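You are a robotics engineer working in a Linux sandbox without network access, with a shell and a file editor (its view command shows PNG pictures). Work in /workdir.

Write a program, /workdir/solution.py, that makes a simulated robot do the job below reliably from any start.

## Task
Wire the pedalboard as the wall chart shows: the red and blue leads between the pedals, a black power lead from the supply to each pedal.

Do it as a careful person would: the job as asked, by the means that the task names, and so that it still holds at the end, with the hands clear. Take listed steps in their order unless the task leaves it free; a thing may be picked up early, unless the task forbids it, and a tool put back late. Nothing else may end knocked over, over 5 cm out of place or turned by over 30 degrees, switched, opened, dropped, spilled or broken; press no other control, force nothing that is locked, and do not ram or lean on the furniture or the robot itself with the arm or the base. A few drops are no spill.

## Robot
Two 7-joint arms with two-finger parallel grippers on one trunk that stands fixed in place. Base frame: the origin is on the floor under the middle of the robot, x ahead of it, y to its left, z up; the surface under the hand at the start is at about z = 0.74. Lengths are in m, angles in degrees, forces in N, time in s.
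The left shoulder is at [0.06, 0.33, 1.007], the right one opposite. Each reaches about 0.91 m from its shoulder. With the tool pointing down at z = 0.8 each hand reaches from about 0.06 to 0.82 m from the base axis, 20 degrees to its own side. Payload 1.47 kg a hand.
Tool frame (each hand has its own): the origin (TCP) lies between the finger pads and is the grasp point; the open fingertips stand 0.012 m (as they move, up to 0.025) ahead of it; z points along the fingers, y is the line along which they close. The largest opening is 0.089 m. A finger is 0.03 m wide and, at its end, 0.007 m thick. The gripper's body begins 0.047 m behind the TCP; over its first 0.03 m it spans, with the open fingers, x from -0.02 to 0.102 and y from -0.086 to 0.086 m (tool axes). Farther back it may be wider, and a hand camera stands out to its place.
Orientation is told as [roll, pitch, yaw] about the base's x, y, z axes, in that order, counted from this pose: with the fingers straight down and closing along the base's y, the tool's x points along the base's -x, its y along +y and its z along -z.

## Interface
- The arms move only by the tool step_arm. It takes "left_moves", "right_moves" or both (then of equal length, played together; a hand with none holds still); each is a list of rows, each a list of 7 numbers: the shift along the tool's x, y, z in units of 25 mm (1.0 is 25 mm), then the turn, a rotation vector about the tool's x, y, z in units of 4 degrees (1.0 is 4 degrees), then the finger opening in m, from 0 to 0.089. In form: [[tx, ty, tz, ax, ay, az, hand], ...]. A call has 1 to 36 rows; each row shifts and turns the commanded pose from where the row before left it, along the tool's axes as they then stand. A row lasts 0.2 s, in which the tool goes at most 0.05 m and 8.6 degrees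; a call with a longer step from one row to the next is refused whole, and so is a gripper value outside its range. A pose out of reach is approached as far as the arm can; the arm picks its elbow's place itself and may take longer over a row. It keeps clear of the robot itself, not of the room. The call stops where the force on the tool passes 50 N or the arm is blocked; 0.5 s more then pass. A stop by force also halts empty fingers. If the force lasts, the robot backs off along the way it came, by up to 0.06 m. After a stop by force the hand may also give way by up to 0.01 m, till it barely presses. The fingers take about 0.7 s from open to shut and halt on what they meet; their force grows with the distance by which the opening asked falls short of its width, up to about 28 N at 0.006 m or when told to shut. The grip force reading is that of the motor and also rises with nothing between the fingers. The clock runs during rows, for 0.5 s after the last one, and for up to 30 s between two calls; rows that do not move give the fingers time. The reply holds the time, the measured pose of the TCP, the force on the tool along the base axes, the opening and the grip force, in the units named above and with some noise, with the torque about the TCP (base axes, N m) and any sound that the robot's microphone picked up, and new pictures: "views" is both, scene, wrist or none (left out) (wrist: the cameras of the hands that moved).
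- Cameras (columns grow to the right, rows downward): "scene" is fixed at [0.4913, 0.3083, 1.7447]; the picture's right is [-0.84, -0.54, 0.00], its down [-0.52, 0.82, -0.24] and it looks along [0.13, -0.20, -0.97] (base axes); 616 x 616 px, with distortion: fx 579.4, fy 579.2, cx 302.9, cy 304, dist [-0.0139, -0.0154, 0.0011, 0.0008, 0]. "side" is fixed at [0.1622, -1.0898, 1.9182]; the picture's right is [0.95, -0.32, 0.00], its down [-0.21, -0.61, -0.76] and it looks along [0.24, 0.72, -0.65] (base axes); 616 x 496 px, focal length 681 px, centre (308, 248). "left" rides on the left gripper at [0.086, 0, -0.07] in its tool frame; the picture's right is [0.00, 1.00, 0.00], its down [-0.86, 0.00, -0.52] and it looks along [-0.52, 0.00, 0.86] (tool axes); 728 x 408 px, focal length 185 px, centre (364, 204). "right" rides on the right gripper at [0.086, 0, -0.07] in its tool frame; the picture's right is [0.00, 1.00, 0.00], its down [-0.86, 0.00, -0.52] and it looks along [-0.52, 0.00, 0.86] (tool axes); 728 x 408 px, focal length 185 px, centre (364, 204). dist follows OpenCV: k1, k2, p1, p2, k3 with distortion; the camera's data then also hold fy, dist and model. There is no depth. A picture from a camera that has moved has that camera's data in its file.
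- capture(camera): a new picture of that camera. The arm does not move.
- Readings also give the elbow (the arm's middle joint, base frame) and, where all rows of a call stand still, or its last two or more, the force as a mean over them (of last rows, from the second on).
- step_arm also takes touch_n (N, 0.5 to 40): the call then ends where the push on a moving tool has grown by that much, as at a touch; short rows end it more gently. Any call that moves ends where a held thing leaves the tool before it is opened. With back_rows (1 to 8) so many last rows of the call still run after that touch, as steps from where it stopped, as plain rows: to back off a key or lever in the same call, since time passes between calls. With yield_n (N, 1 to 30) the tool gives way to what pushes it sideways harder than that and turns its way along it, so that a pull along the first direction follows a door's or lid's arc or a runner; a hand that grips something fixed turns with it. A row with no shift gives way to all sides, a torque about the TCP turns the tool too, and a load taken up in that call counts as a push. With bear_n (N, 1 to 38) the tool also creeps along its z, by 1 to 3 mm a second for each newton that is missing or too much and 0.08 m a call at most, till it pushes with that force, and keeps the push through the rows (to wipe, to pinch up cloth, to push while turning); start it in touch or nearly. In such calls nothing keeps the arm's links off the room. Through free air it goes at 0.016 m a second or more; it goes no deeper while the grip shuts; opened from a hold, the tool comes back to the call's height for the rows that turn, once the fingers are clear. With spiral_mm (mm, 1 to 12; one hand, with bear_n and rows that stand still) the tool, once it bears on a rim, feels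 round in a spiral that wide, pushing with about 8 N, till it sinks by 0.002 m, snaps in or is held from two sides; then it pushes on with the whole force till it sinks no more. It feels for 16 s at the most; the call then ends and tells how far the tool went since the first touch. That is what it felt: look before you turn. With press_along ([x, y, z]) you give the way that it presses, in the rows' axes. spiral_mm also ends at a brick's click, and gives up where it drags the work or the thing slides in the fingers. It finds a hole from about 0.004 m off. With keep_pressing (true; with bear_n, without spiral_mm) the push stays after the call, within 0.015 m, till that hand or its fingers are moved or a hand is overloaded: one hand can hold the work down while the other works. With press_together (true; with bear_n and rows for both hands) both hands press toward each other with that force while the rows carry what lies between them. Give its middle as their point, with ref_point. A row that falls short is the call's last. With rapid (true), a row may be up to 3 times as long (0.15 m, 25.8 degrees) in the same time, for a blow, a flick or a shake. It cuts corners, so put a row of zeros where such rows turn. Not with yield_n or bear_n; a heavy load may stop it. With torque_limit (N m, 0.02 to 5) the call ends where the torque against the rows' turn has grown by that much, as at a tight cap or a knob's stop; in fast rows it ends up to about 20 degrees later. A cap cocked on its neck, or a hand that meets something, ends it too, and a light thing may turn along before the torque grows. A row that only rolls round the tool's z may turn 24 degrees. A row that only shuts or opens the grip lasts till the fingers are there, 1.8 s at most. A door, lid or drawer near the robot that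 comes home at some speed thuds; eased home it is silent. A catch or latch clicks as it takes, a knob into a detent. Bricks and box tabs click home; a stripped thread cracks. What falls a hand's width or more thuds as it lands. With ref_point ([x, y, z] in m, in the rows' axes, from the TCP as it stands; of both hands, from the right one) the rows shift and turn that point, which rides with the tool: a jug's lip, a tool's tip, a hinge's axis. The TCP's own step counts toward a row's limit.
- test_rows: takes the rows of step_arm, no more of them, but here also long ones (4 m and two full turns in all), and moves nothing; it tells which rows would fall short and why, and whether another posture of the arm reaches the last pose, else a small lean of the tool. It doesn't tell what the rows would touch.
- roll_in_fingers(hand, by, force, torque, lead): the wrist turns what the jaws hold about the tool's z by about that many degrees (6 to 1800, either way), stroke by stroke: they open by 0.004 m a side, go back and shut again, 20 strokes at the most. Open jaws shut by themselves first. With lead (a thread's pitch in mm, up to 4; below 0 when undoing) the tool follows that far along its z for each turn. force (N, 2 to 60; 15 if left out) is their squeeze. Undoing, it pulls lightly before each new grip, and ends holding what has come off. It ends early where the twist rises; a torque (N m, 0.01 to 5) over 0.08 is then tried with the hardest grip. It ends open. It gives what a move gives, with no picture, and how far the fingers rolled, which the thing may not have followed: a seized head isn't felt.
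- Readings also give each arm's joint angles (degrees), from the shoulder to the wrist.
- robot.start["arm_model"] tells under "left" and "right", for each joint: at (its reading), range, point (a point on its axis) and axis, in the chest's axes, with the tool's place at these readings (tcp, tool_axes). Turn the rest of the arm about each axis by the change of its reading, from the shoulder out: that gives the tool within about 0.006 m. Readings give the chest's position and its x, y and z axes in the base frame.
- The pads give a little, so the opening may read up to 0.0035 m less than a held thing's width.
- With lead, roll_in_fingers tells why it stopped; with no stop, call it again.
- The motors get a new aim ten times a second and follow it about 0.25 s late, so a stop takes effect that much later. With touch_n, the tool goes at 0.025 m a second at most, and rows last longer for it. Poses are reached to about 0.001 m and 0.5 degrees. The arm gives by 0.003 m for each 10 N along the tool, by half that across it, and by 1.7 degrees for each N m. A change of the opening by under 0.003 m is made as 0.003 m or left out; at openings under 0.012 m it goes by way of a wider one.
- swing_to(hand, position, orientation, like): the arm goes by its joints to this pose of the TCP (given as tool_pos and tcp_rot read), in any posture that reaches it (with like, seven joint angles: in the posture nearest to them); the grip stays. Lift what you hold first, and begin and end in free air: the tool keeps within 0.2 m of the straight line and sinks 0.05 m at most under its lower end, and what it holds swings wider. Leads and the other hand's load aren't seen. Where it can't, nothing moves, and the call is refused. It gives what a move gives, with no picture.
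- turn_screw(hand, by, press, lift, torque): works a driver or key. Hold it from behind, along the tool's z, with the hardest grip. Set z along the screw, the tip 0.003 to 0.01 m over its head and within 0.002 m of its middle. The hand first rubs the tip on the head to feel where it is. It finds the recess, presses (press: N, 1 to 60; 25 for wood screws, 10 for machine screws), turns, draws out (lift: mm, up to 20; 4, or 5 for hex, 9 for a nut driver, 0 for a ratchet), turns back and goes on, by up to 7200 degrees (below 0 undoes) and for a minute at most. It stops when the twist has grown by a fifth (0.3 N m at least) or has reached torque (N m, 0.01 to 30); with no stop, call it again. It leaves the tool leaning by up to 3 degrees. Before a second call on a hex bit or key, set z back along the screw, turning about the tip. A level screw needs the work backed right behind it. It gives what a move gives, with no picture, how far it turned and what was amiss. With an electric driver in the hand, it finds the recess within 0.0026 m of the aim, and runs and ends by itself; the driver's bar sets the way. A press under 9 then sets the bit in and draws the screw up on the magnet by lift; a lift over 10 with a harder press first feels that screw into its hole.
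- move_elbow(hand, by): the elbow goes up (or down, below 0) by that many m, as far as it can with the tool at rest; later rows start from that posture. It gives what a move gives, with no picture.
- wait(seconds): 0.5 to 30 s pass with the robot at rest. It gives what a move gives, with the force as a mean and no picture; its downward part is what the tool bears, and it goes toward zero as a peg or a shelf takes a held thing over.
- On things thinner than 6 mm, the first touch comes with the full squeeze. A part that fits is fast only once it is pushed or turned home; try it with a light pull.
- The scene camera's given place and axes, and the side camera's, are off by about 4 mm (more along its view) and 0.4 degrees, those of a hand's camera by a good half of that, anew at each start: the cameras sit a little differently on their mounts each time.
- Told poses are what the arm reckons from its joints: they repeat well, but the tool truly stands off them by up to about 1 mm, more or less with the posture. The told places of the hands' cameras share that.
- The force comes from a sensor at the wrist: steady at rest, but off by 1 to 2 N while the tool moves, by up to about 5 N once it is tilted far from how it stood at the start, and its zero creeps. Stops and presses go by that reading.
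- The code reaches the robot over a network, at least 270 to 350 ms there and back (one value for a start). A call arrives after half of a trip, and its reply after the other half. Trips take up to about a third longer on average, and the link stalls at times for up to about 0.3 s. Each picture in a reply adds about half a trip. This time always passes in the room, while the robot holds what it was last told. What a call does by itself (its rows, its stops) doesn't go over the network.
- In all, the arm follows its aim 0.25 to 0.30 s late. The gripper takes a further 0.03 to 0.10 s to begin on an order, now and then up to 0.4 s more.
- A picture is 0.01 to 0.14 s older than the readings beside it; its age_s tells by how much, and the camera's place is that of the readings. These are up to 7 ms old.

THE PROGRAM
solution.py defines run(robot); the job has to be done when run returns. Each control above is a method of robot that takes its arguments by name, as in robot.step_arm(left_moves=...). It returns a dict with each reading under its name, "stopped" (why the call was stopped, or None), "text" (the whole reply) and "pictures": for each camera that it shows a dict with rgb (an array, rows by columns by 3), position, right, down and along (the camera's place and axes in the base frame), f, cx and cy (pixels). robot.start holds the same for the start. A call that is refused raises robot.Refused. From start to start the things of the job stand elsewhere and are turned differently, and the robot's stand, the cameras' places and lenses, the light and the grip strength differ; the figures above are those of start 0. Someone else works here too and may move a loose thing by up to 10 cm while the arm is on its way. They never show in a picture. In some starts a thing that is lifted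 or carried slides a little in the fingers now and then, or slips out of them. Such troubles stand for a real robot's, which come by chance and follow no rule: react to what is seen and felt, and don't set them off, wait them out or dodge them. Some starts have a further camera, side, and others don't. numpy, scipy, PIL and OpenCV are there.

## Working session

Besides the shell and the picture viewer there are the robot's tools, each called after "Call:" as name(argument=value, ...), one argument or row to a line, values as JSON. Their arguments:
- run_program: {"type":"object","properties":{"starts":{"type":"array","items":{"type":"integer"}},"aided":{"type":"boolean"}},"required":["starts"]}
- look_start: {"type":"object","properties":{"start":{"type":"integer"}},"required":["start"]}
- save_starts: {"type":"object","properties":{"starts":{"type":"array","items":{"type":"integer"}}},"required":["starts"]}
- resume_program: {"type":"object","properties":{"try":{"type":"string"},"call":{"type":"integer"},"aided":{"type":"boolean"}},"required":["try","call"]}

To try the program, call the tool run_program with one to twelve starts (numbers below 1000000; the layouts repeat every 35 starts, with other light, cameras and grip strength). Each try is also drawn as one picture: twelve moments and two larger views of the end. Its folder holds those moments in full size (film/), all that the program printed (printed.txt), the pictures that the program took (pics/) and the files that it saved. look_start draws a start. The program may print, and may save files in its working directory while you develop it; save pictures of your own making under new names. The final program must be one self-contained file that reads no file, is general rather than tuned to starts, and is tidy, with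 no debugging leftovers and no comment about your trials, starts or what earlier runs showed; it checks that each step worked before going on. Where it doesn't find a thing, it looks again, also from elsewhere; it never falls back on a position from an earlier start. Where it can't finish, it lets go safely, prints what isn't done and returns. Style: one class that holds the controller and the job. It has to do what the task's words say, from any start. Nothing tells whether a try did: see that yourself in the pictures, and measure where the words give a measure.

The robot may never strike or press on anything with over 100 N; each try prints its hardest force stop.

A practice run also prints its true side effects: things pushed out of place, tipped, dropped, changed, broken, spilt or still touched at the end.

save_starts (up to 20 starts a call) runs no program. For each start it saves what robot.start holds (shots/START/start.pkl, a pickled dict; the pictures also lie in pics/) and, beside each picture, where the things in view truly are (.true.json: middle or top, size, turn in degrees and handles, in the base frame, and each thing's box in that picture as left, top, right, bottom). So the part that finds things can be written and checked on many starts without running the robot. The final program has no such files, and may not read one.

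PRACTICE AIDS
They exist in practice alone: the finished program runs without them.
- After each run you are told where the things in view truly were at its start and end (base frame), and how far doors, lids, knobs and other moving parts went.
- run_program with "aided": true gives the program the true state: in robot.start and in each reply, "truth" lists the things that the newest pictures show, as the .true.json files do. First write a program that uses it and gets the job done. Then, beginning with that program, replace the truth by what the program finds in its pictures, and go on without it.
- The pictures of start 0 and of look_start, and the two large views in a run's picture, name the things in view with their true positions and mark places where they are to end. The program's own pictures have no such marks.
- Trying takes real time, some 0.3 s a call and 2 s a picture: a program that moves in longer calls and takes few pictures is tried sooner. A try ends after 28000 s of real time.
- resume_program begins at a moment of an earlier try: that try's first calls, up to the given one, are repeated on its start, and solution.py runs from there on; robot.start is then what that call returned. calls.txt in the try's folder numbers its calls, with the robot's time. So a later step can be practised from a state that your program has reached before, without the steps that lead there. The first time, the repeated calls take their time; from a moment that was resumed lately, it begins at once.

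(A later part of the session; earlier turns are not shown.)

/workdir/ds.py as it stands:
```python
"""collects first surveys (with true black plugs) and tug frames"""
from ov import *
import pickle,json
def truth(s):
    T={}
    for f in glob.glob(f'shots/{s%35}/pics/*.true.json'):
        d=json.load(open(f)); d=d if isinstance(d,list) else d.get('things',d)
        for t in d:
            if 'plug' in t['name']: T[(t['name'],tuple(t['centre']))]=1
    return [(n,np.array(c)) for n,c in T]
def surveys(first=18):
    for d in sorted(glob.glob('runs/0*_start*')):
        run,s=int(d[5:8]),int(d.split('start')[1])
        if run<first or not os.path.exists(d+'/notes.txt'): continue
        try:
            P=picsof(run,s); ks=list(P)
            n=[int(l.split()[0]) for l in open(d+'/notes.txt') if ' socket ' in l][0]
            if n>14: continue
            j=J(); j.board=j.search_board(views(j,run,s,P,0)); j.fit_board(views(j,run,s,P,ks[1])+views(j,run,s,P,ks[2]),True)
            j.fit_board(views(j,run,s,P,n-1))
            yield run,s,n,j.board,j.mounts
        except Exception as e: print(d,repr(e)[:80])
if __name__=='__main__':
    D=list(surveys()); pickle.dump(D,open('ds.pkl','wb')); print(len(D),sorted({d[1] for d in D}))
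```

```bash
cd /workdir && cat src/b_see.py
```

```text
    # ------------------------------------------------------------------ pictures

    @staticmethod
    def views_of(reply):
        """The reply's pictures, each with a mask of what the camera's own hand leaves free."""
        views = []
        for name, picture in reply["pictures"].items():
            free = np.ones(picture["rgb"].shape[:2], np.float32)
            if name in SIDE:
                gap = 810 * reply[name + "_grip_width"]
                hand = np.array([(0, 204), (0, 131), (1.1 * gap - 5, 131), (0.9 * gap - 5, 66),
                                 (gap - 5, 16), (gap + 20, 16), (gap + 62, 81),
                                 (0.6 * gap + 175, 141), (270, 204)])
                for side in (1, -1):
                    corners = hand * [side, 1] + [picture["cx"], picture["cy"]]
                    cv2.fillPoly(free, [corners.astype(np.int32)], 0)
            views.append(dict(
                name=name, rgb=picture["rgb"].astype(np.float32), free=free, mixes={},
                eye=np.array(picture["position"], float), f=picture["f"],
                axes=np.array([picture["right"], picture["down"], picture["along"]], float),
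                centre=np.array([picture["cx"], picture["cy"]]) - 0.5))
        return views

    def project(self, view, points, mounts=None):
        """Pixels of points, with the camera's mounting error; far off for points behind it."""
        mount = (mounts or self.mounts).get(view["name"], np.zeros(6))
        axes = Rotation.from_rotvec(mount[3:]).as_matrix() @ view["axes"]
        ray = (points - view["eye"] - mount[:3] @ view["axes"]) @ axes.T
        return ray[..., :2] / np.maximum(ray[..., 2:], 1e-3) * view["f"] + view["centre"]

    def measure_edges(self, view, pose, mounts, reach):
        """Finds the board's outline in a picture, within reach (m) of where the pose puts it.

        Gives the points in view, the edge's pixel and normal at each, and a weight."""
        found = [(np.zeros((0, 3)), np.zeros((0, 2)), np.zeros((0, 2)), np.zeros(0))]
        for mix, points, along, outward in self.board_outline(local(pose, view["eye"])):
            depth = (place(pose, points) - view["eye"]) @ view["axes"][2]
            if not (depth > 0.04).any():
                continue
            if mix not in view["mixes"]:
                view["mixes"][mix] = cv2.GaussianBlur(view["rgb"] @ np.float32(mix), (0, 0), 0.7)
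            pixels, ahead, outside = (self.project(view, place(pose, points + 0.001 * step), mounts)
                                      for step in (0, along, outward))
            tangent = unit(ahead - pixels)
            normal = tangent[:, ::-1] * [1, -1]
            normal *= np.sign(((outside - pixels) * normal).sum(1, keepdims=True))
            span = max(2.5, reach * view["f"] / np.median(depth[depth > 0.04]))
            steps = np.arange(-span - 1, span + 1.01, 0.5)
            lines = pixels[:, None] + steps[:, None] * normal[:, None]
            profile = sum(sample(view["mixes"][mix], lines + k * tangent[:, None])
                          for k in (-1.2, 0, 1.2)) / 3
            fall, steps = profile[:, :-4] - profile[:, 4:], steps[2:-2]
            best = np.argmax(fall * np.exp(-0.5 * (steps / span) ** 2), 1).clip(1, len(steps) - 2)
            before, peak, after = (fall[np.arange(len(best)), best + k] for k in (-1, 0, 1))
            shift = steps[best] + 0.25 * (before - after) / np.minimum(
                before - 2 * peak + after, -1e-6)
            is_edge = (peak >= before) & (peak >= after) & (peak > 4)
            weight = is_edge * peak / (abs(peak) + 12)
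            seen = (depth > 0.04) & (sample(view["free"], lines).min(1) > 0.99)
            edge = pixels + (is_edge * shift)[:, None] * normal
            found.append((points[seen], edge[seen], normal[seen], weight[seen]))
        return [np.concatenate(part) for part in zip(*found)]

    def align(self, views, pose, calibrate):
        """Fits the board's pose to its edges, and with calibrate the hand cameras' mounting errors.

        Gives both, the number of outline points that agree, and their share of those in view."""
        hands = list(SIDE) if calibrate else []
        scale = np.array([0.05, 0.05, 0, 0, 0, 10] + [0.0025, 0.0025, 0.003, 0.004, 0.004, 0.004] * len(hands))
        start = np.r_[pose, np.zeros(6 * len(hands))]

        def unpack(state):
            values = start + scale * state
            return values[:6], dict(zip(hands, values[6:].reshape(-1, 6))) or self.mounts

        def misses(state):
            fitted, mounts = unpack(state)
            return np.concatenate([((self.project(view, place(fitted, points), mounts) - edge) * normal).sum(1)
                                   for view, (points, edge, normal, _) in zip(views, edges)])

        state = np.zeros(len(scale))
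        for reach in (0.008, 0.005, 0.004, 0.003, 0.002, 0.002):
            edges = [self.measure_edges(view, *unpack(state), reach) for view in views]
            weight, miss = np.concatenate([e[3] for e in edges]), misses(state)
            slope = np.stack([(misses(state + 1e-4 * step) - miss) / 1e-4
                              for step in np.eye(len(state))], 1)
            change = np.zeros(len(state))
            for _ in range(8):
                trust = weight / (1 + ((miss + slope @ change) / max(0.5, 150 * reach)) ** 2)
                change = -np.linalg.solve(slope.T @ (trust[:, None] * slope) + np.eye(len(state)),
                                          slope.T @ (trust * miss) + state)
            state += change
        agree = int(((abs(misses(state)) < 0.9) & (weight > 0)).sum())
        return *unpack(state), agree, agree / max(len(weight), 1)

    # ------------------------------------------------------------------ seeing the board

    @staticmethod
    def board_outline(eye, names=tuple(UNITS)):
        """Points on the units' silhouettes as seen from eye, with directions along and out."""
        outline = []
        for name in names:
            box, mix = UNITS[name]
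            facing = np.array([eye < box[0], eye > box[1]])
            points, along = [], []
            for a, i, j in itertools.product(range(3), (0, 1), (0, 1)):
                b, c = (a + 1) % 3, (a + 2) % 3
                if facing[i, b] != facing[j, c]:
                    count = int((box[1, a] - box[0, a]) / 0.007)
                    edge = np.linspace(box[0], box[1], count + 2)[1:-1]
                    edge[:, b], edge[:, c] = box[i, b], box[j, c]
                    points += list(edge)
                    along += [np.eye(3)[a]] * count
            points, along = np.array(points), np.array(along)
            shown = np.ones(len(points), bool)
            for other in set(UNITS) - {name}:
                cuts = (UNITS[other][0][:, None] + [[[-0.002]], [[0.002]]] - points) / (eye - points)
                enter, leave = cuts.min(0).max(1), cuts.max(0).min(1)
                shown &= (enter > leave) | (leave < 0)
            outward = unit(np.cross(along, points - eye))
            outward *= np.sign(((points - box.mean(0)) * outward).sum(1, keepdims=True))
            outline.append((mix, points[shown], along[shown], outward[shown]))
        return outline

    def search_board(self, views):
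        """The board's rough pose, from the green and the orange pedal side by side."""
        hues = []
        for view in views:
            logs = np.log(cv2.GaussianBlur(view["rgb"], (0, 0), 1.0) + 6)
            redness = logs[..., 0] - logs[..., 1]
            for name, hue in (("compressor", ramp(-redness, 0.15, 0.4)),
                              ("overdrive", ramp(redness, 0.5, 0.8))):
                hues.append((view, name, cv2.GaussianBlur((hue - 0.3) * view["free"], (0, 0), 1.0)))
        pose = np.array([0.65, 0.1, TABLE, 0, 0, 0])
        for fine, spans, steps in ((False, (0.3, 0.39, 42), (0.015, 0.015, 6)),
                                   (True, (0.045, 0.021, 21), (0.003, 0.003, 1.2))):
            xs, ys, yaws = (middle + np.arange(-span, span + 1e-6, step)
                            for middle, span, step in zip(pose[[0, 1, 5]], spans, steps))
            places = grid(xs, ys, [TABLE])
            score = np.zeros((len(yaws), len(places)))
            for view, name, hue in hues:
                if fine:
                    _, rim, _, outward = self.board_outline(local(pose, view["eye"]), [name])[0]
                    points = np.r_[(rim - 0.004 * outward)[::2], (rim + 0.004 * outward)[::2]]
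                    signs = np.repeat([1, -1], len(points) // 2)
                else:
                    low, high = UNITS[name][0]
                    points = low + grid((0.03, 0.25, 0.5, 0.9), (0.1, 0.5, 0.9), [1]) * (high - low)
                    signs = np.ones(len(points))
                for row, yaw in zip(score, yaws):
                    turned = place(np.array([0, 0, 0, 0, 0, yaw]), points)
                    row += warp(hue, self.project(view, places[:, None] + turned)) @ signs
            turn, spot = np.unravel_index(score.argmax(), score.shape)
            pose = np.r_[places[spot], 0, 0, yaws[turn]]
        return pose

    def fit_board(self, views, calibrate=False):
        """Updates the board's pose from these views, whether it has stayed or been moved."""
        fits = [self.align(views, guess, calibrate) for guess in (self.board, self.search_board(views))]
        pose, mounts, agree, share = fits[int(fits[1][2] > 1.2 * fits[0][2])]
        self.note("fit", [(a, round(s, 2), *(1e3 * (p - self.board)[:2]).round().tolist()) for p, _, a, s in fits])
        if agree < 20 or share < 0.25:
            raise Setback("the board was not found")
        self.board, self.mounts = pose, mounts

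    # ------------------------------------------------------------------ seeing plugs

    def colour_maps(self, views, low, high, height=0.007):
        """How red, blue and black each cell between two corners looks, at a height over the table.

        The board is left out, and so are the plugs in it that stand over that height."""
        xs, ys = np.arange(low[0], high[0], CELL), np.arange(low[1], high[1], CELL)
        cells = np.stack(np.meshgrid(xs, ys, [TABLE + height], indexing="ij"), -1)[:, :, 0]
        disc = cv2.getStructuringElement(cv2.MORPH_ELLIPSE, (23, 23))
        sums, total = np.zeros((3, len(xs), len(ys))), 0.0
        for view in views:
            free = view["free"].copy()
            for near, far in [BOARD_SHADOW, *self.solids()] if height < SOCKET_HEIGHT else BOARD_SOLIDS:
                corners = place(self.board, grid((near[0], far[0]), np.linspace(near[1], far[1], 12),
                                                 (near[2], far[2])))
                corners = corners[(corners - view["eye"]) @ view["axes"][2] > 0.015]
                if len(corners) > 2:
                    hull = cv2.convexHull(self.project(view, corners).astype(np.int32))
                    cv2.fillConvexPoly(free, hull, 0)
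            pixels = self.project(view, cells)
            steep = ramp(unit(view["eye"] - cells)[..., 2], 0.3, 1.0)
            weight = (warp(free, pixels) > 0.99) * steep ** 4
            if weight.max() < 0.01:
                continue
            top = warp(cv2.GaussianBlur(view["rgb"], (0, 0), 0.5), pixels) + 2
            tints = top[weight > 0.2 * weight.max()]
            r, g, b = np.moveaxis(top / np.median(tints / tints[:, 1:2], 0), -1, 0)
            light = cv2.morphologyEx(cv2.GaussianBlur(g, (0, 0), 1.0), cv2.MORPH_CLOSE, disc)
            yellow = cv2.GaussianBlur(ramp((g - b) / (g + 0.1 * light), 0.3, 0.45), (0, 0), 2.0)
            cloth = cv2.morphologyEx(np.float32(yellow > 0.6), cv2.MORPH_CLOSE, disc)
            red, blue = ramp((r - g) / light, 0.15, 0.7), ramp((b - r) / light, 0.3, 0.8)
            black = ramp(1 - r / light, 0.2, 0.65) * (1 - blue)
            sums += weight * np.array([red, blue, black]) * (1 - cv2.dilate(cloth, np.ones((7, 7))))
            total += weight
        maps = np.float32(sums / np.maximum(total, 1e-4))
        return dict(zip(PLUGS, maps), corner=np.array(low[:2]))

    def solids(self):
        """Boxes, in the board's axes, round the board and the plugs that sit in it."""
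        boxes = list(BOARD_SOLIDS)
        for socket in self.seated:
            plug = PLUGS[socket.colour]
            size = np.array([plug["half"] + 0.005, plug["radius"], plug["radius"]])
            middle = np.array([FACE - size[0], socket.y, SOCKET_HEIGHT])
            boxes.append([middle - size, middle + size])
        return np.array(boxes)

    @staticmethod
    def read_map(maps, colour, points):
        return warp(maps[colour], ((points[..., :2] - maps["corner"]) / CELL)[..., ::-1])

    def plug_scores(self, maps, colour, spots, heading):
        """How well the map shows a plug's body, with a cable behind it, at each spot."""
        radius, half = PLUGS[colour]["radius"], PLUGS[colour]["half"]
        across = np.arange(-0.006, 0.0061, CELL)

        def read(along, aside):
            turned = place(np.array([0, 0, 0, 0, 0, heading]), grid(along, aside, [0]))
            return self.read_map(maps, colour, spots[:, None] + turned).reshape(len(spots), len(along), -1)

        body, tail = np.linspace(0.002 - half, half - 0.002, 6), half + np.array([0.012, 0.019, 0.026, 0.033])
        parts = ((1.0, body, radius - 0.002), (-0.6, body, radius + 0.0045),
                 (-0.4, (half + 0.004, half + 0.007), 0.0045), (-0.25, (-half - 0.012, -half - 0.02), 0.0065))
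        behind, ahead = (read(sign * tail, across).max(2).mean(1) for sign in (-1, 1))
        return (sum(share * read(along, (-aside, aside)).mean((1, 2)) for share, along, aside in parts)
                + 0.6 * np.minimum(behind - 0.7, 0) - 0.2 * ahead)

    def find_plugs(self, maps, colour, facing=None):
        """Poses of the plugs of one colour that lie on the table, each with a score, best first.

        Where another cable makes it doubtful which end is the tip, facing is the likely heading."""
        radius, half = PLUGS[colour]["radius"], PLUGS[colour]["half"]
        solid = cv2.GaussianBlur(maps[colour], (0, 0), 0.003 / CELL)
        spots = np.argwhere(solid > 0.45)[:20000] * CELL + maps["corner"]
        if not len(spots):
            return []
        spots = np.c_[spots, np.full(len(spots), TABLE + radius)]
        headings = np.arange(0, 360, 6.0)
        scores = np.array([self.plug_scores(maps, colour, spots, heading) for heading in headings])
        if facing is not None:
            scores -= 0.25 * ramp(abs(wrap(headings - facing)), 40, 120)[:, None]
        best, plugs = scores.max(0), []
        while best.max() > 0.2 and len(plugs) < 10:
            spot = best.argmax()
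            plugs.append((np.r_[spots[spot], 0, 0, headings[scores[:, spot].argmax()]], best[spot]))
            apart = local(plugs[-1][0], spots)
            best[np.hypot(apart[:, 0] / (2.2 * half), apart[:, 1] / (1.6 * radius)) < 1] = 0
        return plugs

    def find_in_socket(self, maps, socket):
        """Where a plug that stands in the socket has its middle, and the score for that."""
        plug = PLUGS[socket.colour]
        offsets = grid(np.arange(-0.003, plug["pin"] + 0.003, 0.0005), (-0.001, 0, 0.001), [0])
        spots = place(self.before_board(plug["half"], socket.y, SOCKET_HEIGHT, 0, self.board[5]), -offsets)
        scores = self.plug_scores(maps, socket.colour, spots, self.board[5])
        return spots[scores.argmax()], scores.max()

    def trace(self, maps, colour, plug):
        """Follows a cable from its plug for a power lead's length, straight on at crossings.

        Gives poses along it that face the plug, and whether a cable was seen at each."""
        stride, bends = 0.005, grid(np.arange(-24, 25, 3), np.arange(-15, 16, 1.5))
        angles = np.radians(bends[:, :1] + bends[:, 1:] * np.arange(7))
        arcs = stride * np.cumsum(np.exp(1j * angles), 1)
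        effort = 0.0004 * bends[:, 0] ** 2 + 0.003 * bends[:, 1] ** 2
        heading = -np.exp(1j * np.radians(plug[5]))
        here, poses, seen = complex(*plug[:2]) + 0.02 * heading, [], []
        for _ in range(round((CABLE + 0.01) / stride)):
            ahead = here + heading * arcs
            cover = ramp(self.read_map(maps, colour, np.stack([ahead.real, ahead.imag], -1)), 0.1, 0.6)
            best = np.argmax(cover.mean(1) - effort)
            here, heading = ahead[best, 0], heading * arcs[best, 0] / stride
            poses.append([here.real, here.imag, plug[2], 0, 0, np.angle(-heading, deg=True)])
            seen.append(cover[best, 0] > 0.4)
        return np.array(poses), np.array(seen)

    def find_cable(self, maps, near):
        """The pose of a hidden power plug, close to near, behind which a cable is best seen."""
        tail = grid(np.arange(-0.065, -0.019, 0.003), [0], [0])
        changes = grid((-0.02, 0), np.arange(-0.024, 0.025, 0.003), [0], [0], [0], range(-45, 46, 9))
        return max((compose(near, change) for change in changes),
                   key=lambda pose: self.read_map(maps, "black", place(pose, tail)[None]).mean())

    def find_front(self, view, plug):
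        """Moves a power plug's pose along its axis to where the dark body meets the bright pin."""
        along = np.arange(-0.016, 0.0161, 0.0005)
        probes = place(plug, grid(POWER["half"] + 0.001 + along, np.linspace(-0.0045, 0.0045, 7), [0]))
        light = np.log(sample(view["rgb"][..., 0], self.project(view, probes)) + 10)
        rise = np.correlate(light.reshape(len(along), -1).mean(1), [-1] * 4 + [0] + [1] * 4)
        return shifted(plug, ahead=along[4 + rise.argmax()])
```

```bash
cd /workdir && grep -v -E " (at|fit|refit|holding|watch|eased) " runs/035_start339/notes.txt | cut -c1-230 | tail -130
```

```text
321 t=767 merits (539 -150) 4.38 (461 -220) 4.32 (463 -51) 3.52 (586 166) 2.68 (536 319) 2.35 (499 131) 2.16 (518 289) 1.96 (461 -192) 1.92 (446 479) 1.61 (412 191) 1.37
321 t=767 plan [539.6 -150.5 746.0 0.0 0.0 306.0] right [  0.    4.8 180. ] True
324 t=776 fits [539.6 -150.5 746.0 0.0 0.0 306.0] [536.9 -149.3 746.0 0.0 0.0 306.0] 0.7864991
326 t=782 landed [532.2 -142.8 767.7 0.0 4.8 -234.0] [-0.7 -0.4 0.3 0.1 -0.0 0.0]
327 t=783 grasp [536.9 -149.3 746.0 0.0 0.0 306.0] 0.0115
332 t=791 follower [532.1 305.5 746.0 0.0 0.0 84.0] -0.0545
348 t=827 drawn [-0.00935601 -0.00227844 -0.0001315 ]
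353 t=840 SETBACK the plug did not snap into supply 2
357 t=853 sockets [768.4 179.7 740.0 0.0 0.0 6.2] 4/0.79 4/0.86 4/0.89 3/0.96 3/0.66 -1/0.48 4/-0.34
357 t=853 socket supply 2
357 t=853 merits (538 -148) 4.36 (460 -217) 4.32 (456 -65) 3.65 (805 -74) 3.55 (468 70) 3.02 (493 118) 2.75 (474 -432) 2.73 (535 310) 2.37 (517 289) 2.33 (507 157) 2.02
357 t=853 plan [538.9 -149.0 746.0 0.0 0.0 312.0] right [  0.    5.6 180. ] True
360 t=862 fits [538.9 -149.0 746.0 0.0 0.0 312.0] [537.0 -148.3 746.0 0.0 0.0 312.0] 0.78663504
362 t=868 landed [531.4 -142.0 767.8 0.0 5.6 -228.0] [0.3 -0.5 1.3 -0.1 0.1 0.2]
363 t=869 grasp [537.0 -148.3 746.0 0.0 0.0 312.0] 0.0120
370 t=882 follower [517.9 289.0 746.0 0.0 0.0 84.0] -0.0710
389 t=934 sockets [768.9 179.8 740.0 0.0 0.0 6.4] 4/0.76 4/0.67 3/0.91 4/0.95 3/0.62 -0/0.48 6/0.64
389 t=934 socket compressor 9V
389 t=934 merits (518 289) 5.88 (522 259) 4.39 (506 188) 2.01 (507 164) 1.73 (504 143) 1.72 (459 -220) 1.30 (413 178) 1.20 (590 221) 1.18 (476 77) 0.73 (465 -192) -0.09
389 t=934 plan [518.4 289.0 746.0 0.0 0.0 84.0] left [  0.   0. 180.] True
392 t=943 fits [518.4 289.0 746.0 0.0 0.0 84.0] [518.1 288.0 746.0 0.0 0.0 72.0] 0.6659078
394 t=948 landed [516.2 282.3 766.5 0.0 0.0 252.0] [0.8 -0.2 10.6 0.0 0.0 0.0]
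395 t=950 SETBACK the fingers landed on something beside the black plug
399 t=960 sockets [769.4 180.7 740.0 0.0 0.0 6.4] 4/0.90 4/0.63 4/0.88 3/0.92 2/0.75 -2/0.48 3/0.54 4/-0.38
399 t=960 socket compressor 9V
399 t=960 merits (517 289) 5.86 (523 257) 4.42 (514 227) 2.50 (505 148) 1.66 (460 -219) 1.30 (497 122) 1.06 (481 99) 0.86 (466 -191) -0.14 (587 169) -1.87 (412 265) -1.98
399 t=960 pull [517.4 289.0 746.0 0.0 0.0 84.0] [507.7 189.5 746.0 0.0 0.0 87.0] left 27
402 t=970 pulling [0.5 0.2 -0.6 0.1 0.1 0.1]
403 t=976 pulling 0.0057
405 t=982 pulled [0.2 -0.2 12.2 0.1 0.1 0.1] 0.0057
411 t=994 sockets [768.6 179.8 740.0 0.0 0.0 6.3] 3/0.75 3/0.83 4/0.84 3/0.95 3/0.71 -1/0.63 6/0.64 2/-0.22
411 t=994 socket compressor 9V
411 t=994 merits (510 230) 5.73 (516 199) 4.82 (509 172) 3.15 (500 99) 1.36 (590 215) 1.23 (504 119) 1.09 (462 -248) 1.00 (444 482) 0.51 (800 -74) -0.11 (609 41) -2.46
411 t=994 plan [510.6 230.5 746.0 0.0 0.0 84.0] left [  0.   0. 180.] True
414 t=1002 fits [510.6 230.5 746.0 0.0 0.0 84.0] [513.3 229.0 746.0 0.0 0.0 78.0] 0.63305384
416 t=1008 landed [512.0 223.2 766.5 0.0 0.0 258.0] [0.1 -0.4 7.6 0.0 0.0 -0.1]
417 t=1010 SETBACK the fingers landed on something beside the black plug
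421 t=1021 sockets [768.8 179.5 740.0 0.0 0.0 6.4] 5/0.79 3/0.70 3/0.91 4/0.94 3/0.63 3/0.59 3/0.67 -1/-0.40
421 t=1021 socket compressor 9V
421 t=1021 merits (512 230) 5.71 (513 197) 4.54 (504 133) 2.01 (414 182) 1.63 (590 221) 1.10 (497 102) 1.07 (462 -251) 0.81 (446 481) 0.63 (455 -222) -0.17 (468 -438) -0.41
421 t=1021 pull [512.3 230.5 746.0 0.0 0.0 84.0] [507.4 165.7 746.0 0.0 0.0 84.0] left 27
424 t=1031 pulling [0.4 -0.4 -0.9 -0.1 0.0 -0.2]
425 t=1037 pulling 0.0053
427 t=1043 pulled [-0.2 0.4 11.5 0.0 -0.1 0.2] 0.0048
433 t=1058 sockets [769.0 179.8 740.0 0.0 0.0 6.4] 3/0.92 4/0.62 4/0.91 3/0.95 2/0.68 3/0.44 3/0.51 3/-0.42
433 t=1058 socket compressor 9V
433 t=1058 merits (503 175) 3.91 (507 140) 3.40 (489 86) 1.12 (458 -251) 0.98 (417 -43) 0.45 (444 -223) -0.52 (410 265) -1.39 (588 169) -1.91
433 t=1058 plan [503.5 175.0 746.0 0.0 0.0 84.0] left [  0.   0. 180.] True
436 t=1066 fits [503.5 175.0 746.0 0.0 0.0 84.0] [500.6 174.6 746.0 0.0 0.0 78.0] 0.55913985
438 t=1071 landed [499.4 168.8 766.5 0.0 0.0 258.0] [0.6 -0.2 10.8 0.0 0.1 0.0]
439 t=1074 SETBACK the fingers landed on something beside the black plug
443 t=1084 sockets [768.7 179.7 740.0 0.0 0.0 6.4] 5/0.75 4/0.74 4/0.82 4/0.94 3/0.72 2/0.52 5/0.65 -2/-0.26
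443 t=1084 socket compressor 9V
443 t=1084 merits (503 175) 5.86 (510 148) 2.98 (483 89) 2.27 (588 206) 1.37 (485 76) 1.10 (458 -251) 0.94 (606 -69) 0.81 (494 96) 0.74 (446 -225) -0.46 (609 41) -2.28
443 t=1084 pull [503.2 175.0 746.0 0.0 0.0 84.0] [493.0 105.8 746.0 0.0 0.0 75.0] left 27
446 t=1095 pulling [-0.8 -1.4 -0.8 0.0 0.2 0.0]
447 t=1101 pulling 0.0053
449 t=1107 pulled [-0.5 -1.3 11.7 -0.2 -0.2 0.0] 0.0053
455 t=1120 sockets [768.8 179.6 740.0 0.0 0.0 6.4] 4/0.75 4/0.70 4/0.92 4/0.96 3/0.67 -1/0.44 4/0.68 3/-0.39
455 t=1120 socket compressor 9V
455 t=1120 merits (494 86) 5.12 (488 116) 4.22 (414 182) 1.22 (590 197) 1.07 (605 -78) 0.91 (609 44) 0.74 (446 482) 0.09 (453 -257) -0.03 (468 -438) -0.42
455 t=1120 plan [494.3 86.5 746.0 0.0 0.0 60.0] left [  0.   0. 180.] True
458 t=1129 fits [494.3 86.5 746.0 0.0 0.0 60.0] [492.0 85.6 746.0 0.0 0.0 60.0] 0.60451454
460 t=1135 landed [489.0 80.4 766.5 0.0 0.0 240.0] [0.3 0.1 1.3 0.0 0.2 0.1]
461 t=1137 grasp [492.0 85.6 746.0 0.0 0.0 60.0] 0.0120
482 t=1184 sockets [769.1 179.9 740.0 0.0 0.0 6.5] 3/0.86 4/0.61 3/0.91 3/0.97 3/0.72 3/0.52 3/0.62 2/0.64
482 t=1184 socket supply 1
482 t=1184 merits (641 -14) 3.69 (589 158) 2.79 (452 -257) 2.65 (590 204) 2.23 (484 118) 2.22 (587 187) 2.21 (445 479) 1.63 (469 482) 1.53 (413 196) 1.18 (410 268) 0.75
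482 t=1184 plan [641.6 -14.0 746.0 0.0 0.0 300.0] right [  0.   6. 180.] True
486 t=1195 SETBACK the black plug is no longer there
489 t=1203 sockets [768.8 180.0 740.0 0.0 0.0 6.4] 5/0.76 4/0.81 4/0.82 3/0.94 2/0.76 -0/0.52 3/0.76 3/0.50 3/-0.30
489 t=1203 socket supply 1
489 t=1203 merits (614 25) 3.14 (641 -11) 3.00 (474 -432) 2.79 (588 197) 2.77 (801 -74) 2.75 (455 -257) 2.71 (437 -236) 2.61 (483 118) 2.18 (443 481) 1.86 (489 482) 1.79
489 t=1203 plan [614.3 25.0 746.0 0.0 0.0 126.0] right [  0.   6. 180.] True
493 t=1214 SETBACK the black plug is no longer there
497 t=1226 sockets [768.8 179.8 740.0 0.0 0.0 6.4] 4/0.77 4/0.66 4/0.91 3/0.97 2/0.66 2/0.54 3/0.72 3/0.61 5/-0.38
497 t=1226 socket supply 1
497 t=1226 merits (639 -11) 2.92 (453 -257) 2.76 (588 196) 2.74 (474 -432) 2.71 (609 37) 2.64 (432 -237) 2.48 (483 118) 2.41 (447 482) 1.93 (411 68) 1.85 (413 181) 1.66
497 t=1226 plan [639.8 -11.0 746.0 0.0 0.0 300.0] right [  0.   6. 180.] True
501 t=1237 SETBACK the black plug is no longer there
504 t=1247 sockets [768.5 179.6 740.0 0.0 0.0 6.5] 4/0.85 4/0.60 4/0.91 4/0.96 2/0.71 3/0.45 4/0.61 3/0.66 -1/-0.37
504 t=1247 socket supply 1
504 t=1247 merits (455 -258) 3.81 (588 164) 2.79 (609 38) 2.58 (485 119) 2.43 (641 -14) 2.33 (590 204) 2.20 (437 -237) 2.04 (449 479) 1.56 (411 191) 1.32 (411 265) 0.97
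504 t=1247 pull [455.0 -258.5 746.0 0.0 0.0 318.0] [427.4 -229.7 746.0 0.0 0.0 -51.0] right 11
507 t=1257 pulling [0.4 0.4 -1.1 0.1 0.0 -0.1]
508 t=1258 pulling 0.0027
510 t=1265 pulled [-0.8 0.5 11.4 0.1 0.0 -0.1] 0.0027
516 t=1278 sockets [768.9 180.0 740.0 0.0 0.0 6.4] 5/0.74 3/0.78 3/0.82 3/0.95 3/0.72 -1/0.47 3/0.71 3/0.45 4/-0.31
516 t=1278 socket supply 1
516 t=1278 merits (768 -77) 3.96 (474 -432) 2.84 (588 193) 2.55 (612 28) 2.39 (641 -11) 2.32 (804 -72) 2.25 (591 209) 2.25 (444 481) 1.87 (470 484) 1.80 (593 227) 1.67
516 t=1278 SETBACK the black plug cannot be gripped where it lies
520 t=1289 sockets [768.8 179.7 740.0 0.0 0.0 6.4] 3/0.77 3/0.68 4/0.90 3/0.96 2/0.72 -1/0.49 7/0.70 3/0.63 3/-0.37
520 t=1289 socket supply 1
520 t=1289 merits (588 197) 2.65 (609 37) 2.61 (474 -432) 2.59 (639 -12) 2.18 (446 482) 2.01 (590 224) 1.87 (411 139) 1.55 (413 175) 1.44 (411 71) 1.38
520 t=1289 pull [588.8 197.5 746.0 0.0 0.0 258.0] [593.7 237.0 746.0 0.0 0.0 -96.0] left 15
523 t=1298 pulling [-0.1 -0.7 -0.7 -0.1 0.0 0.1]
524 t=1300 pulling 0.0021
526 t=1304 pulled [16.1 -56.6 11.6 -0.1 0.0 0.1] 0.0021
533 t=1320 sockets [768.9 179.7 740.0 0.0 0.0 6.5] 3/0.86 3/0.59 3/0.92 3/0.97 2/0.76 -2/0.40 2/0.68 4/0.60 -1/-0.37
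533 t=1320 socket supply 1
533 t=1320 merits (590 160) 2.73 (611 32) 2.52 (588 188) 2.35 (639 -14) 2.26 (594 207) 2.18 (587 215) 1.96 (411 188) 1.74 (455 482) 1.69 (405 233) 0.69 (513 484) -0.12
533 t=1320 plan [590.4 160.0 746.0 0.0 0.0 264.0] left [0. 0. 0.] False
537 t=1330 SETBACK the black plug is no longer there
541 t=1339 sockets [768.7 179.8 740.0 0.0 0.0 6.4] 4/0.74 4/0.79 4/0.84 3/0.95 2/0.74 -2/0.40 3/0.69 6/0.49 4/-0.30
541 t=1339 socket supply 1
541 t=1339 merits (474 -432) 2.79 (801 -74) 2.78 (587 194) 2.64 (641 -12) 2.38 (609 38) 2.31 (617 17) 2.31 (597 212) 1.92 (441 481) 1.90 (674 200) 1.81 (474 485) 1.77
541 t=1339 plan [474.7 -432.5 746.0 0.0 0.0 186.0] right [0. 0. 0.] False
545 t=1351 SETBACK the black plug is no longer there
549 t=1360 sockets [768.8 179.6 740.0 0.0 0.0 6.4] 5/0.76 2/0.71 3/0.91 3/0.94 3/0.67 -1/0.47 3/0.70 3/0.67 -2/-0.34
549 t=1360 socket supply 1
549 t=1360 merits (588 194) 2.69 (611 37) 2.28 (638 -11) 2.19 (446 482) 1.98 (474 -432) 1.95 (413 178) 1.54 (411 143) 1.41 (411 71) 1.39
549 t=1360 plan [588.8 194.5 746.0 0.0 0.0 264.0] left [0. 0. 0.] False
553 t=1372 SETBACK the black plug is no longer there
557 t=1384 sockets [769.0 179.8 740.0 0.0 0.0 6.4] 4/0.88 4/0.60 4/0.91 4/0.95 4/0.68 -1/0.48 3/0.58 3/0.63 4/-0.38
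557 t=1384 socket supply 1
557 t=1384 merits (613 26) 2.52 (640 -14) 2.28 (590 160) 2.02 (590 225) 1.72 (445 479) 1.61 (587 188) 1.57 (473 482) 1.50 (590 204) 1.44 (413 190) 1.33 (410 263) 0.81
557 t=1384 plan [613.0 26.5 746.0 0.0 0.0 276.0] right [  0.   6. 180.] True
561 t=1396 SETBACK the black plug is no longer there
564 t=1406 sockets [768.7 179.7 740.0 0.0 0.0 6.4] 4/0.74 4/0.78 4/0.82 4/0.93 3/0.72 -2/0.52 3/0.76 3/0.51 -2/-0.29
564 t=1406 socket supply 1
564 t=1406 merits (795 -74) 2.37 (641 -12) 2.34 (474 -432) 2.08 (675 200) 2.05 (444 481) 2.04 (588 191) 1.87 (479 484) 1.76 (614 23) 1.72 (593 209) 1.51 (780 482) 1.13
564 t=1406 SETBACK the black plug cannot be gripped where it lies
568 t=1415 sockets [768.6 179.6 740.0 0.0 0.0 6.4] 4/0.75 4/0.66 4/0.90 4/0.96 3/0.65 -1/0.40 4/0.72 4/0.59 2/-0.35
568 t=1415 socket supply 1
568 t=1415 merits (638 -11) 2.15 (588 193) 2.02 (474 -434) 1.92 (452 481) 1.91 (413 143) 1.83 (612 26) 1.83 (413 179) 1.51
568 t=1415 pull [638.1 -11.0 746.0 0.0 0.0 300.0] [610.0 47.0 746.0 0.0 0.0 -75.0] right 27
571 t=1427 pulling [0.5 0.2 -0.7 -0.3 -0.1 -0.1]
572 t=1428 pulling 0.0027
574 t=1433 pulled [46.8 -55.2 11.2 -0.2 -0.1 -0.0] 0.0027
581 t=1448 sockets [769.2 179.5 740.0 0.0 0.0 6.4] 4/0.84 3/0.59 4/0.92 3/0.96 3/0.72 -1/0.45 3/0.65 3/0.62 -1/-0.37
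```

```bash
cd /workdir && cat top.py; python top.py 035 339 321 399 482 504
```

```text
"""top.py RUN START n n ... : top-down colour views (all views of the survey ending at n) and black maps"""
from sv import *
def topview(j,V,x0,x1,y0,y1,res=0.0012,h=0.746):
    xs=np.arange(x1,x0,-res); ys=np.arange(y1,y0,-res)
    pts=np.stack(np.meshgrid(xs,ys,[h],indexing='ij'),-1)[:,:,0]
    best=np.zeros(pts.shape[:2]); out=np.zeros(pts.shape[:2]+(3,),np.float32)
    for v in V:
        px=j.project(v,pts); w=(warp(v['free'],px)>0.99)*unit(v['eye']-pts)[...,2]
        m=w>best; out[m]=warp(v['rgb'],px)[m]; best=np.maximum(best,w)
    return np.ascontiguousarray(gam(out.clip(0,255)))
if __name__=='__main__':
    run,s=int(sys.argv[1]),int(sys.argv[2]); ims=[]
    for a in sys.argv[3:]:
        n=int(a); j,P=state(run,s,n+1)
        if 'right' in P[n][1]['pics'] and 'left' in P[n][1]['pics']: V=views(j,run,s,P,n-1)+views(j,run,s,P,n); j.fit_board(V[:2])
        else: V=views(j,run,s,P,n)
        ims.append(label(topview(j,V,j.board[0]-0.42,j.board[0]+0.03,-0.42,0.5,0.0015),a))
    save('a',montage(ims,2))Traceback (most recent call last):
  File "/workdir/top.py", line 14, in <module>
    n=int(a); j,P=state(run,s,n+1)
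                  ~~~~~^^^^^^^^^^^
  File "/workdir/sv.py", line 5, in state
    j.board=j.search_board(views(j,run,s,P,0)); j.fit_board(views(j,run,s,P,ks[1])+views(j,run,s,P,ks[2]),True)
                                                ~~~~~~~~~~~^^^^^^^^^^^^^^^^^^^^^^^^^^^^^^^^^^^^^^^^^^^^^^^^^^^^
  File "/workdir/job.py", line 321, in fit_board
    self.note("fit", [(a, round(s, 2), *(1e3 * (p - self.board)[:2]).round().tolist()) for p, _, a, s in fits])
    ^^^^^^^^^
AttributeError: 'PedalboardJob' object has no attribute 'note'
```

```bash
cd /workdir && cat mk.py sv.py; python mk.py job.py; grep -n "def note" job.py; cat mkres.py; cat src/res.py
```

```text
import sys
parts=['a_head','a_init','b_see','c_move','d_job']+sys.argv[2:]
out=''
for p in parts:
    s=open(f'/workdir/src/{p}.py').read().strip('\n')+'\n'
    out+=('' if not out else '\n' if s.startswith(' ') else '\n\n')+s
open(sys.argv[1],'w').write(out)
from ov import *
import sys
def state(run,s,upto):
    j=J(); P=picsof(run,s); ks=list(P)
    j.board=j.search_board(views(j,run,s,P,0)); j.fit_board(views(j,run,s,P,ks[1])+views(j,run,s,P,ks[2]),True)
    names=[]
    for l in open(f'runs/{run:03d}_start{s}/notes.txt'):
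        w=l.split()
        if w[2]=='socket' and int(w[0])<upto: names.append(' '.join(w[3:]))
    S={x.name:x for p in WIRING for x in p}
    j.seated={S[n] for n in names if n!=names[-1]}
    return j,P
def show(j,maps,plugs=()):
    im=(np.dstack([maps['red']+maps['black'],maps['black'],maps['blue']+maps['black']]).clip(0,1)*255).astype('u1')
    im=np.ascontiguousarray(im)
    for p,sc in plugs:
        a=((p[:2]-maps['corner'])/CELL)[::-1]; b=((place(p,[0.035,0,0])[:2]-maps['corner'])/CELL)[::-1]
        cv2.line(im,tuple(a.astype(int)),tuple(b.astype(int)),(0,255,0))
    return np.ascontiguousarray(im[::-1,::-1])
if __name__=='__main__':
    run,s=int(sys.argv[1]),int(sys.argv[2]); ims=[]
    for a in sys.argv[3:]:
        n,col=a.split(':'); n=int(n)
        j,P=state(run,s,n); V=views(j,run,s,P,n-1)+views(j,run,s,P,n); j.fit_board(V)
        maps=j.colour_maps(V,(j.board[0]-0.45,-0.5),(j.board[0]+0.05,0.56)); F=j.find_plugs(maps,col)
        print(n,[(np.round(p[[0,1,5]]*[1e3,1e3,1]).tolist(),round(float(sc),2)) for p,sc in F])
        ims+=[show(j,maps,F),gam(V[2 if V[2]['name']=='left' else 3]['rgb'].astype('u1'))[:333]]
    save('a',montage(ims,2))
"""mkres.py N [steps]: dev build that resumes with the first N sockets seated"""
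import sys,subprocess
n=int(sys.argv[1]); steps=int(sys.argv[2]) if len(sys.argv)>2 else 60
open('src/res.py','w').write(f'''

def run(robot):
    job = PedalboardJob(Logged(robot))
    job.go_home(); job.calibrate()
    for socket in [s for lead in WIRING for s in lead][:{n}]:
        job.seated.add(socket); job.tries[socket] = 1
        job.whereabouts[socket] = job.at_socket(socket, -0.025, PLUGS[socket.colour]["radius"])
    job.repeat(job.advance, {steps}); job.go_home()
    print(sorted(s.name for s in job.seated))
''')
subprocess.run('python mk.py solution.py dev1 res',shell=True)


def run(robot):
    job = PedalboardJob(Logged(robot))
    job.go_home(); job.calibrate()
    for socket in [s for lead in WIRING for s in lead][:6]:
        job.seated.add(socket); job.tries[socket] = 1
        job.whereabouts[socket] = job.at_socket(socket, -0.025, PLUGS[socket.colour]["radius"])
    job.repeat(job.advance, 60); job.go_home()
    print(sorted(s.name for s in job.seated))
```

```bash
cd /workdir && grep -n "class J" -A8 ov.py ev.py lg.py tools.py base.py 2>/dev/null | head -40; grep -n "^J\|def J\|import" ov.py | head
```

```text
1:from t7 import *
2:from lg import L
3:import glob,os
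```

```bash
cd /workdir && cat t7.py | head -30; cat ov.py | head -30
```

```text
from tools import *; from job import *; import time, types
np.set_printoptions(linewidth=200,suppress=True,precision=2)
def J(): return PedalboardJob(types.SimpleNamespace(start=load(0)))
def V(j,run,s,names,w): 
    out=[]
    for n in names: out+=j.views_of({'pictures':{n[4:]:rp(run,s,n)},n[4:]+'_grip_width':w})
    return out
if __name__=='__main__':
  for s in (35,37,38,42,45,52,53,57,61,64,66,67):
    j=J(); A=V(j,8,s,('001_left','001_right'),0.089)
    T=json.load(open(f'runs/008_start{s}/log.json'))[0]['truth']; o=''
    v=A[1]; P=np.array([t['centre'] for t in T if t['name']=='power lead'])
    tab=np.median(np.stack([sample(v['rgb'][...,k],j.project(v,grid(np.linspace(.4,.5,9),np.linspace(-.1,.3,20),[.74]))) for k in range(3)],1),0)
    o+=str(tab)
    for nm in ('red patch plug','blue patch plug','power plug'):
        P=np.array([t['centre'] for t in T if t['name']==nm]); P=P[np.argsort(P[:,1])]
        c=P[0]+(0.01 if 'patch' in nm else 0)*unit(P[-1]-P[0])
        o+=' '+str(np.array([sample(v['rgb'][...,k],j.project(v,c[None]))[0] for k in range(3)])/tab)
    print(s,o)
from t7 import *
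from lg import L
import glob,os
def picsof(run,s):
    """call number -> {camera: picture}"""
    G=L(run,s); files=sorted(glob.glob(f'/workdir/runs/{run:03d}_start{s}/pics/*.json')); files=[f for f in files if 'true' not in f]
    nums=sorted({os.path.basename(f).split('_')[0] for f in files},key=int)
    calls=[e for e in G if e['pics']]
    assert len(nums)==len(calls),(len(nums),len(calls))
    return {e['n']:(k,e) for k,e in zip(nums,calls)}
def views(j,run,s,P,n,only=None):
    k,e=P[n]; e={'left_grip_width':0.089,**e}; return j.views_of(dict(e,pictures={c:rp(run,s,f'{k}_{c}') for c in e['pics'] if only in (None,c)}))
def crop(j,v,c,size=0.045,out=300):
    p=j.project(v,c[None])[0]; r=size*v['f']/((c-v['eye'])@v['axes'][2]); k=out/(2*r)
    M=np.array([[k,0,out/2-k*p[0]],[0,k,out/2-k*p[1]]])
    return np.ascontiguousarray(gam(cv2.warpAffine(v['rgb'],M,(out,out),flags=cv2.INTER_CUBIC).clip(0,255))),M
if __name__=='__main__':
  ims=[]
  for s,ns,col in ((13,(24,25,42,43),'red'),(13,(68,69,103,104),'blue'),(70,(7,8,71,72),'red')):
    j=J(); P=picsof(12,s)
    for n in ns:
        if n not in P: print('no',n,list(P)); continue
        v=views(j,12,s,P,n,'left')[0]; e=P[n][1]
        T=[t for t in e['truth'] if t['name']==col+' patch plug']; t=min(T,key=lambda t:math.dist(t['centre'][:2],e['left_tool_pos'][:2]))
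        ims.append(label(crop(j,v,np.array(t['centre']),0.06,360)[0],f"{s}/{n} t{t['tilt']}"))
  save('a',montage(ims,4))
```

```bash
cd /workdir && python mk.py job.py >/dev/null; sed -i 's/^def J(): return PedalboardJob(types.SimpleNamespace(start=load(0)))/PedalboardJob.note=lambda *a: None\ndef J(): return PedalboardJob(types.SimpleNamespace(start=load(0)))/' t7.py && python top.py 035 339 321 399 482 504
```

```text
(no output)
```

View /workdir/view/a.png

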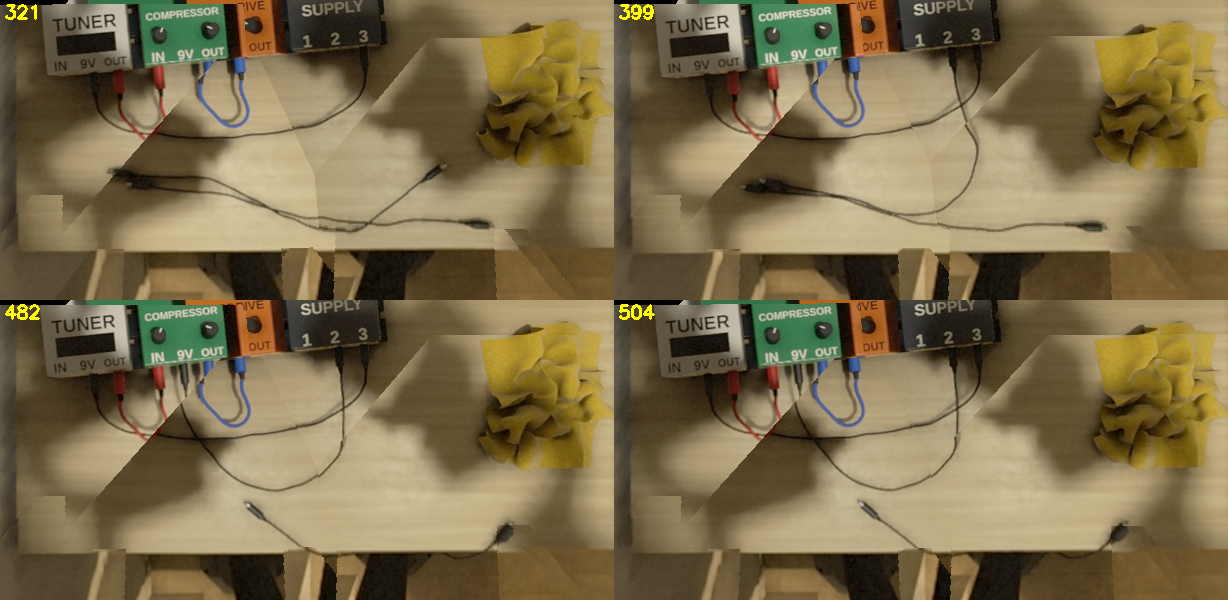

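```bash
cd /workdir && grep -v -E " (at|fit|refit|holding|watch|eased) " runs/035_start325/notes.txt | cut -c1-200 | grep -A26 "socket supply 1" | head -48; grep DROP runs/035_*/notes.txt
```

```text
275 t=644 socket supply 1
275 t=644 merits (603 -17) 3.76 (546 -9) 3.41 (609 -8) 3.37 (613 -336) 2.97 (489 5) 2.89 (525 37) 2.89 (523 213) 2.35 (433 347) 2.26 (532 244) 1.45 (309 170) 0.87
275 t=644 plan [603.2 -17.0 746.0 0.0 0.0 324.0] right [0. 0. 0.] False
279 t=656 SETBACK the black plug is no longer there
283 t=665 sockets [695.0 171.7 740.0 0.0 0.0 -1.8] 5/0.75 3/0.62 4/0.86 3/0.86 2/0.70 1/0.49 3/0.48 3/0.70 2/-0.37
283 t=665 socket supply 1
283 t=665 merits (597 -12) 3.44 (543 -5) 3.19 (521 44) 2.79 (524 215) 2.18 (434 347) 2.11 (356 -347) 1.38
283 t=665 plan [597.5 -12.5 746.0 0.0 0.0 342.0] right [0. 0. 0.] False
287 t=677 SETBACK the black plug is no longer there
290 t=686 sockets [694.4 172.2 740.0 0.0 0.0 -1.7] 4/0.77 4/0.33 3/0.91 4/0.93 2/0.71 3/0.48 3/0.34 5/0.52 4/-0.25
290 t=686 socket supply 1
290 t=686 merits (544 -8) 3.19 (532 2) 2.96 (596 -14) 2.77 (365 -339) 2.46 (520 181) 2.27 (433 344) 2.26 (523 216) 2.15 (355 -347) 1.43 (607 -6) 0.31 (248 409) -0.11
290 t=686 plan [544.4 -8.0 746.0 0.0 0.0 180.0] right [0. 0. 0.] False
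294 t=699 SETBACK the black plug is no longer there
298 t=709 sockets [695.8 172.6 740.0 0.0 0.0 -1.7] 5/0.76 4/0.76 4/0.88 4/0.95 4/0.59 3/0.67 3/0.60 3/0.61 5/-0.30
298 t=709 socket supply 1
298 t=709 merits (485 5) 2.93 (613 -337) 2.89 (524 37) 2.88 (545 -9) 2.72 (695 -84) 2.56 (523 215) 2.34 (599 -17) 2.28 (433 347) 2.27 (605 -8) 1.95 (310 170) 0.93
298 t=709 plan [485.8 5.5 746.0 0.0 0.0 174.0] right [  0.   0. 180.] True
302 t=722 SETBACK the black plug is no longer there
306 t=732 sockets [694.7 172.1 740.0 0.0 0.0 -1.4] 4/0.81 3/0.60 3/0.86 4/0.91 2/0.72 3/0.59 3/0.46 3/0.62 4/-0.39
306 t=732 socket supply 1
306 t=732 merits (525 35) 2.81 (598 -12) 2.80 (544 -5) 2.49 (523 216) 2.28 (433 346) 2.22 (606 -24) 1.47 (355 -348) 1.37
306 t=732 plan [525.2 35.5 746.0 0.0 0.0 126.0] right [  0.   0. 180.] True
310 t=743 SETBACK the black plug is no longer there
313 t=752 sockets [695.5 171.5 740.0 0.0 0.0 -1.7] 4/0.79 2/0.35 4/0.86 4/0.91 2/0.72 -1/0.59 3/0.39 3/0.58 4/-0.24
313 t=752 socket supply 1
313 t=752 merits (598 -14) 2.78 (539 -3) 2.72 (487 -337) 2.57 (551 -9) 2.46 (433 344) 2.26 (521 209) 2.00 (520 52) 1.95 (533 225) 1.79 (356 -347) 1.56 (605 -5) 1.00
313 t=752 plan [598.0 -14.0 746.0 0.0 0.0 342.0] right [0. 0. 0.] False
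316 t=760 fits [598.0 -14.0 746.0 0.0 0.0 342.0] [600.5 -8.0 746.0 0.0 0.0 0.0] 0.4839165
319 t=774 SETBACK the right hand did not arrive (None)
323 t=786 sockets [695.3 171.9 740.0 0.0 0.0 -1.7] 5/0.81 4/0.80 4/0.89 3/0.93 2/0.56 -1/0.55 4/0.59 3/0.57 5/-0.31
323 t=786 socket supply 1
323 t=786 merits (611 -336) 2.96 (545 -9) 2.66 (693 -85) 2.40 (522 213) 2.34 (434 346) 2.22 (488 5) 2.22 (594 -14) 2.15 (605 -17) 2.12 (309 176) 0.77 (249 383) -0.10
323 t=786 plan [611.3 -336.5 746.0 0.0 0.0 180.0] right [0. 0. 0.] False
327 t=798 SETBACK the black plug is no longer there
331 t=806 sockets [695.3 171.3 740.0 0.0 0.0 -1.6] 6/0.74 4/0.58 4/0.89 4/0.93 3/0.68 4/0.66 3/0.45 4/0.57 4/-0.40
331 t=806 socket supply 1
331 t=806 merits (599 -14) 2.72 (545 -6) 2.50 (521 43) 2.09 (432 347) 2.06 (533 228) 1.91 (606 -25) 1.65 (354 -350) 1.36
331 t=806 plan [599.3 -14.0 746.0 0.0 0.0 342.0] right [0. 0. 0.] False
335 t=818 SETBACK the black plug is no longer there
338 t=828 sockets [695.2 171.5 740.0 0.0 0.0 -1.7] 4/0.73 2/0.30 3/0.80 3/0.80 2/0.76 -2/0.52 3/0.44 3/0.57 4/-0.25
338 t=828 socket supply 1
338 t=828 merits (546 -8) 2.51 (536 1) 2.51 (365 -340) 2.47 (432 343) 2.27 (519 184) 2.23 (524 34) 2.05 (599 -14) 2.00 (533 227) 1.85 (519 215) 1.75 (354 -348) 1.49
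338 t=828 plan [546.7 -8.0 746.0 0.0 0.0 180.0] right [0. 0. 0.] False
342 t=840 SETBACK the black plug is no longer there
346 t=850 sockets [695.7 171.7 740.0 0.0 0.0 -1.7] 4/0.77 4/0.80 4/0.89 3/0.94 3/0.61 0/0.52 3/0.61 3/0.55 3/-0.25
346 t=850 socket supply 1
346 t=850 merits (694 -85) 2.45 (523 215) 2.32 (433 347) 2.27 (524 37) 2.21 (488 5) 2.19 (610 -339) 2.19 (539 -9) 1.95 (598 -11) 1.69 (610 -21) 1.27 (310 173) 0.82
runs/035_start325/notes.txt:125 t=296 DROP supply 3 [529.7 -77.2 812.9 -0.0 0.1 -78.0]
runs/035_start325/notes.txt:209 t=484 DROP supply 2 [596.8 -6.3 789.7 0.1 -0.1 -2.2]
runs/035_start339/notes.txt:62 t=168 DROP compressor IN [638.8 261.4 785.1 0.0 0.1 4.8]
runs/035_start339/notes.txt:132 t=321 DROP overdrive IN [567.2 84.7 767.2 0.1 5.3 -95.6]
runs/035_start339/notes.txt:180 t=430 DROP supply 3 [667.8 -71.9 827.8 13.4 -0.0 -9.7]
runs/035_start353/notes.txt:18 t=58 DROP tuner OUT [637.1 230.2 790.9 0.2 0.0 7.5]
runs/035_start353/notes.txt:34 t=99 DROP tuner OUT [604.8 180.7 888.7 0.1 -0.1 31.0]
runs/035_start353/notes.txt:66 t=188 DROP tuner OUT [524.9 192.7 831.2 0.0 -0.2 75.3]
runs/035_start361/notes.txt:17 t=56 DROP tuner OUT [605.3 260.1 832.4 0.1 -0.2 -5.6]
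runs/035_start361/notes.txt:51 t=149 DROP tuner OUT [609.6 262.3 785.1 0.1 0.0 -6.6]
runs/035_start361/notes.txt:127 t=351 DROP compressor IN [602.7 209.9 799.1 -0.1 -0.1 -6.6]
runs/035_start373/notes.txt:18 t=58 DROP tuner OUT [590.8 301.1 796.0 -0.1 0.0 2.7]
runs/035_start373/notes.txt:63 t=159 DROP compressor IN [594.2 248.8 791.6 -0.1 0.0 2.7]
runs/035_start373/notes.txt:79 t=193 DROP compressor IN [555.6 184.8 788.5 0.0 2.7 -64.7]
runs/035_start382/notes.txt:136 t=315 DROP supply 3 [635.5 -63.9 799.0 -0.1 0.1 -9.7]
runs/035_start382/notes.txt:244 t=570 DROP compressor 9V [685.4 210.4 809.0 0.0 0.2 -10.1]
runs/035_start382/notes.txt:313 t=748 DROP compressor 9V [691.6 210.6 791.3 0.2 0.0 -10.9]
```

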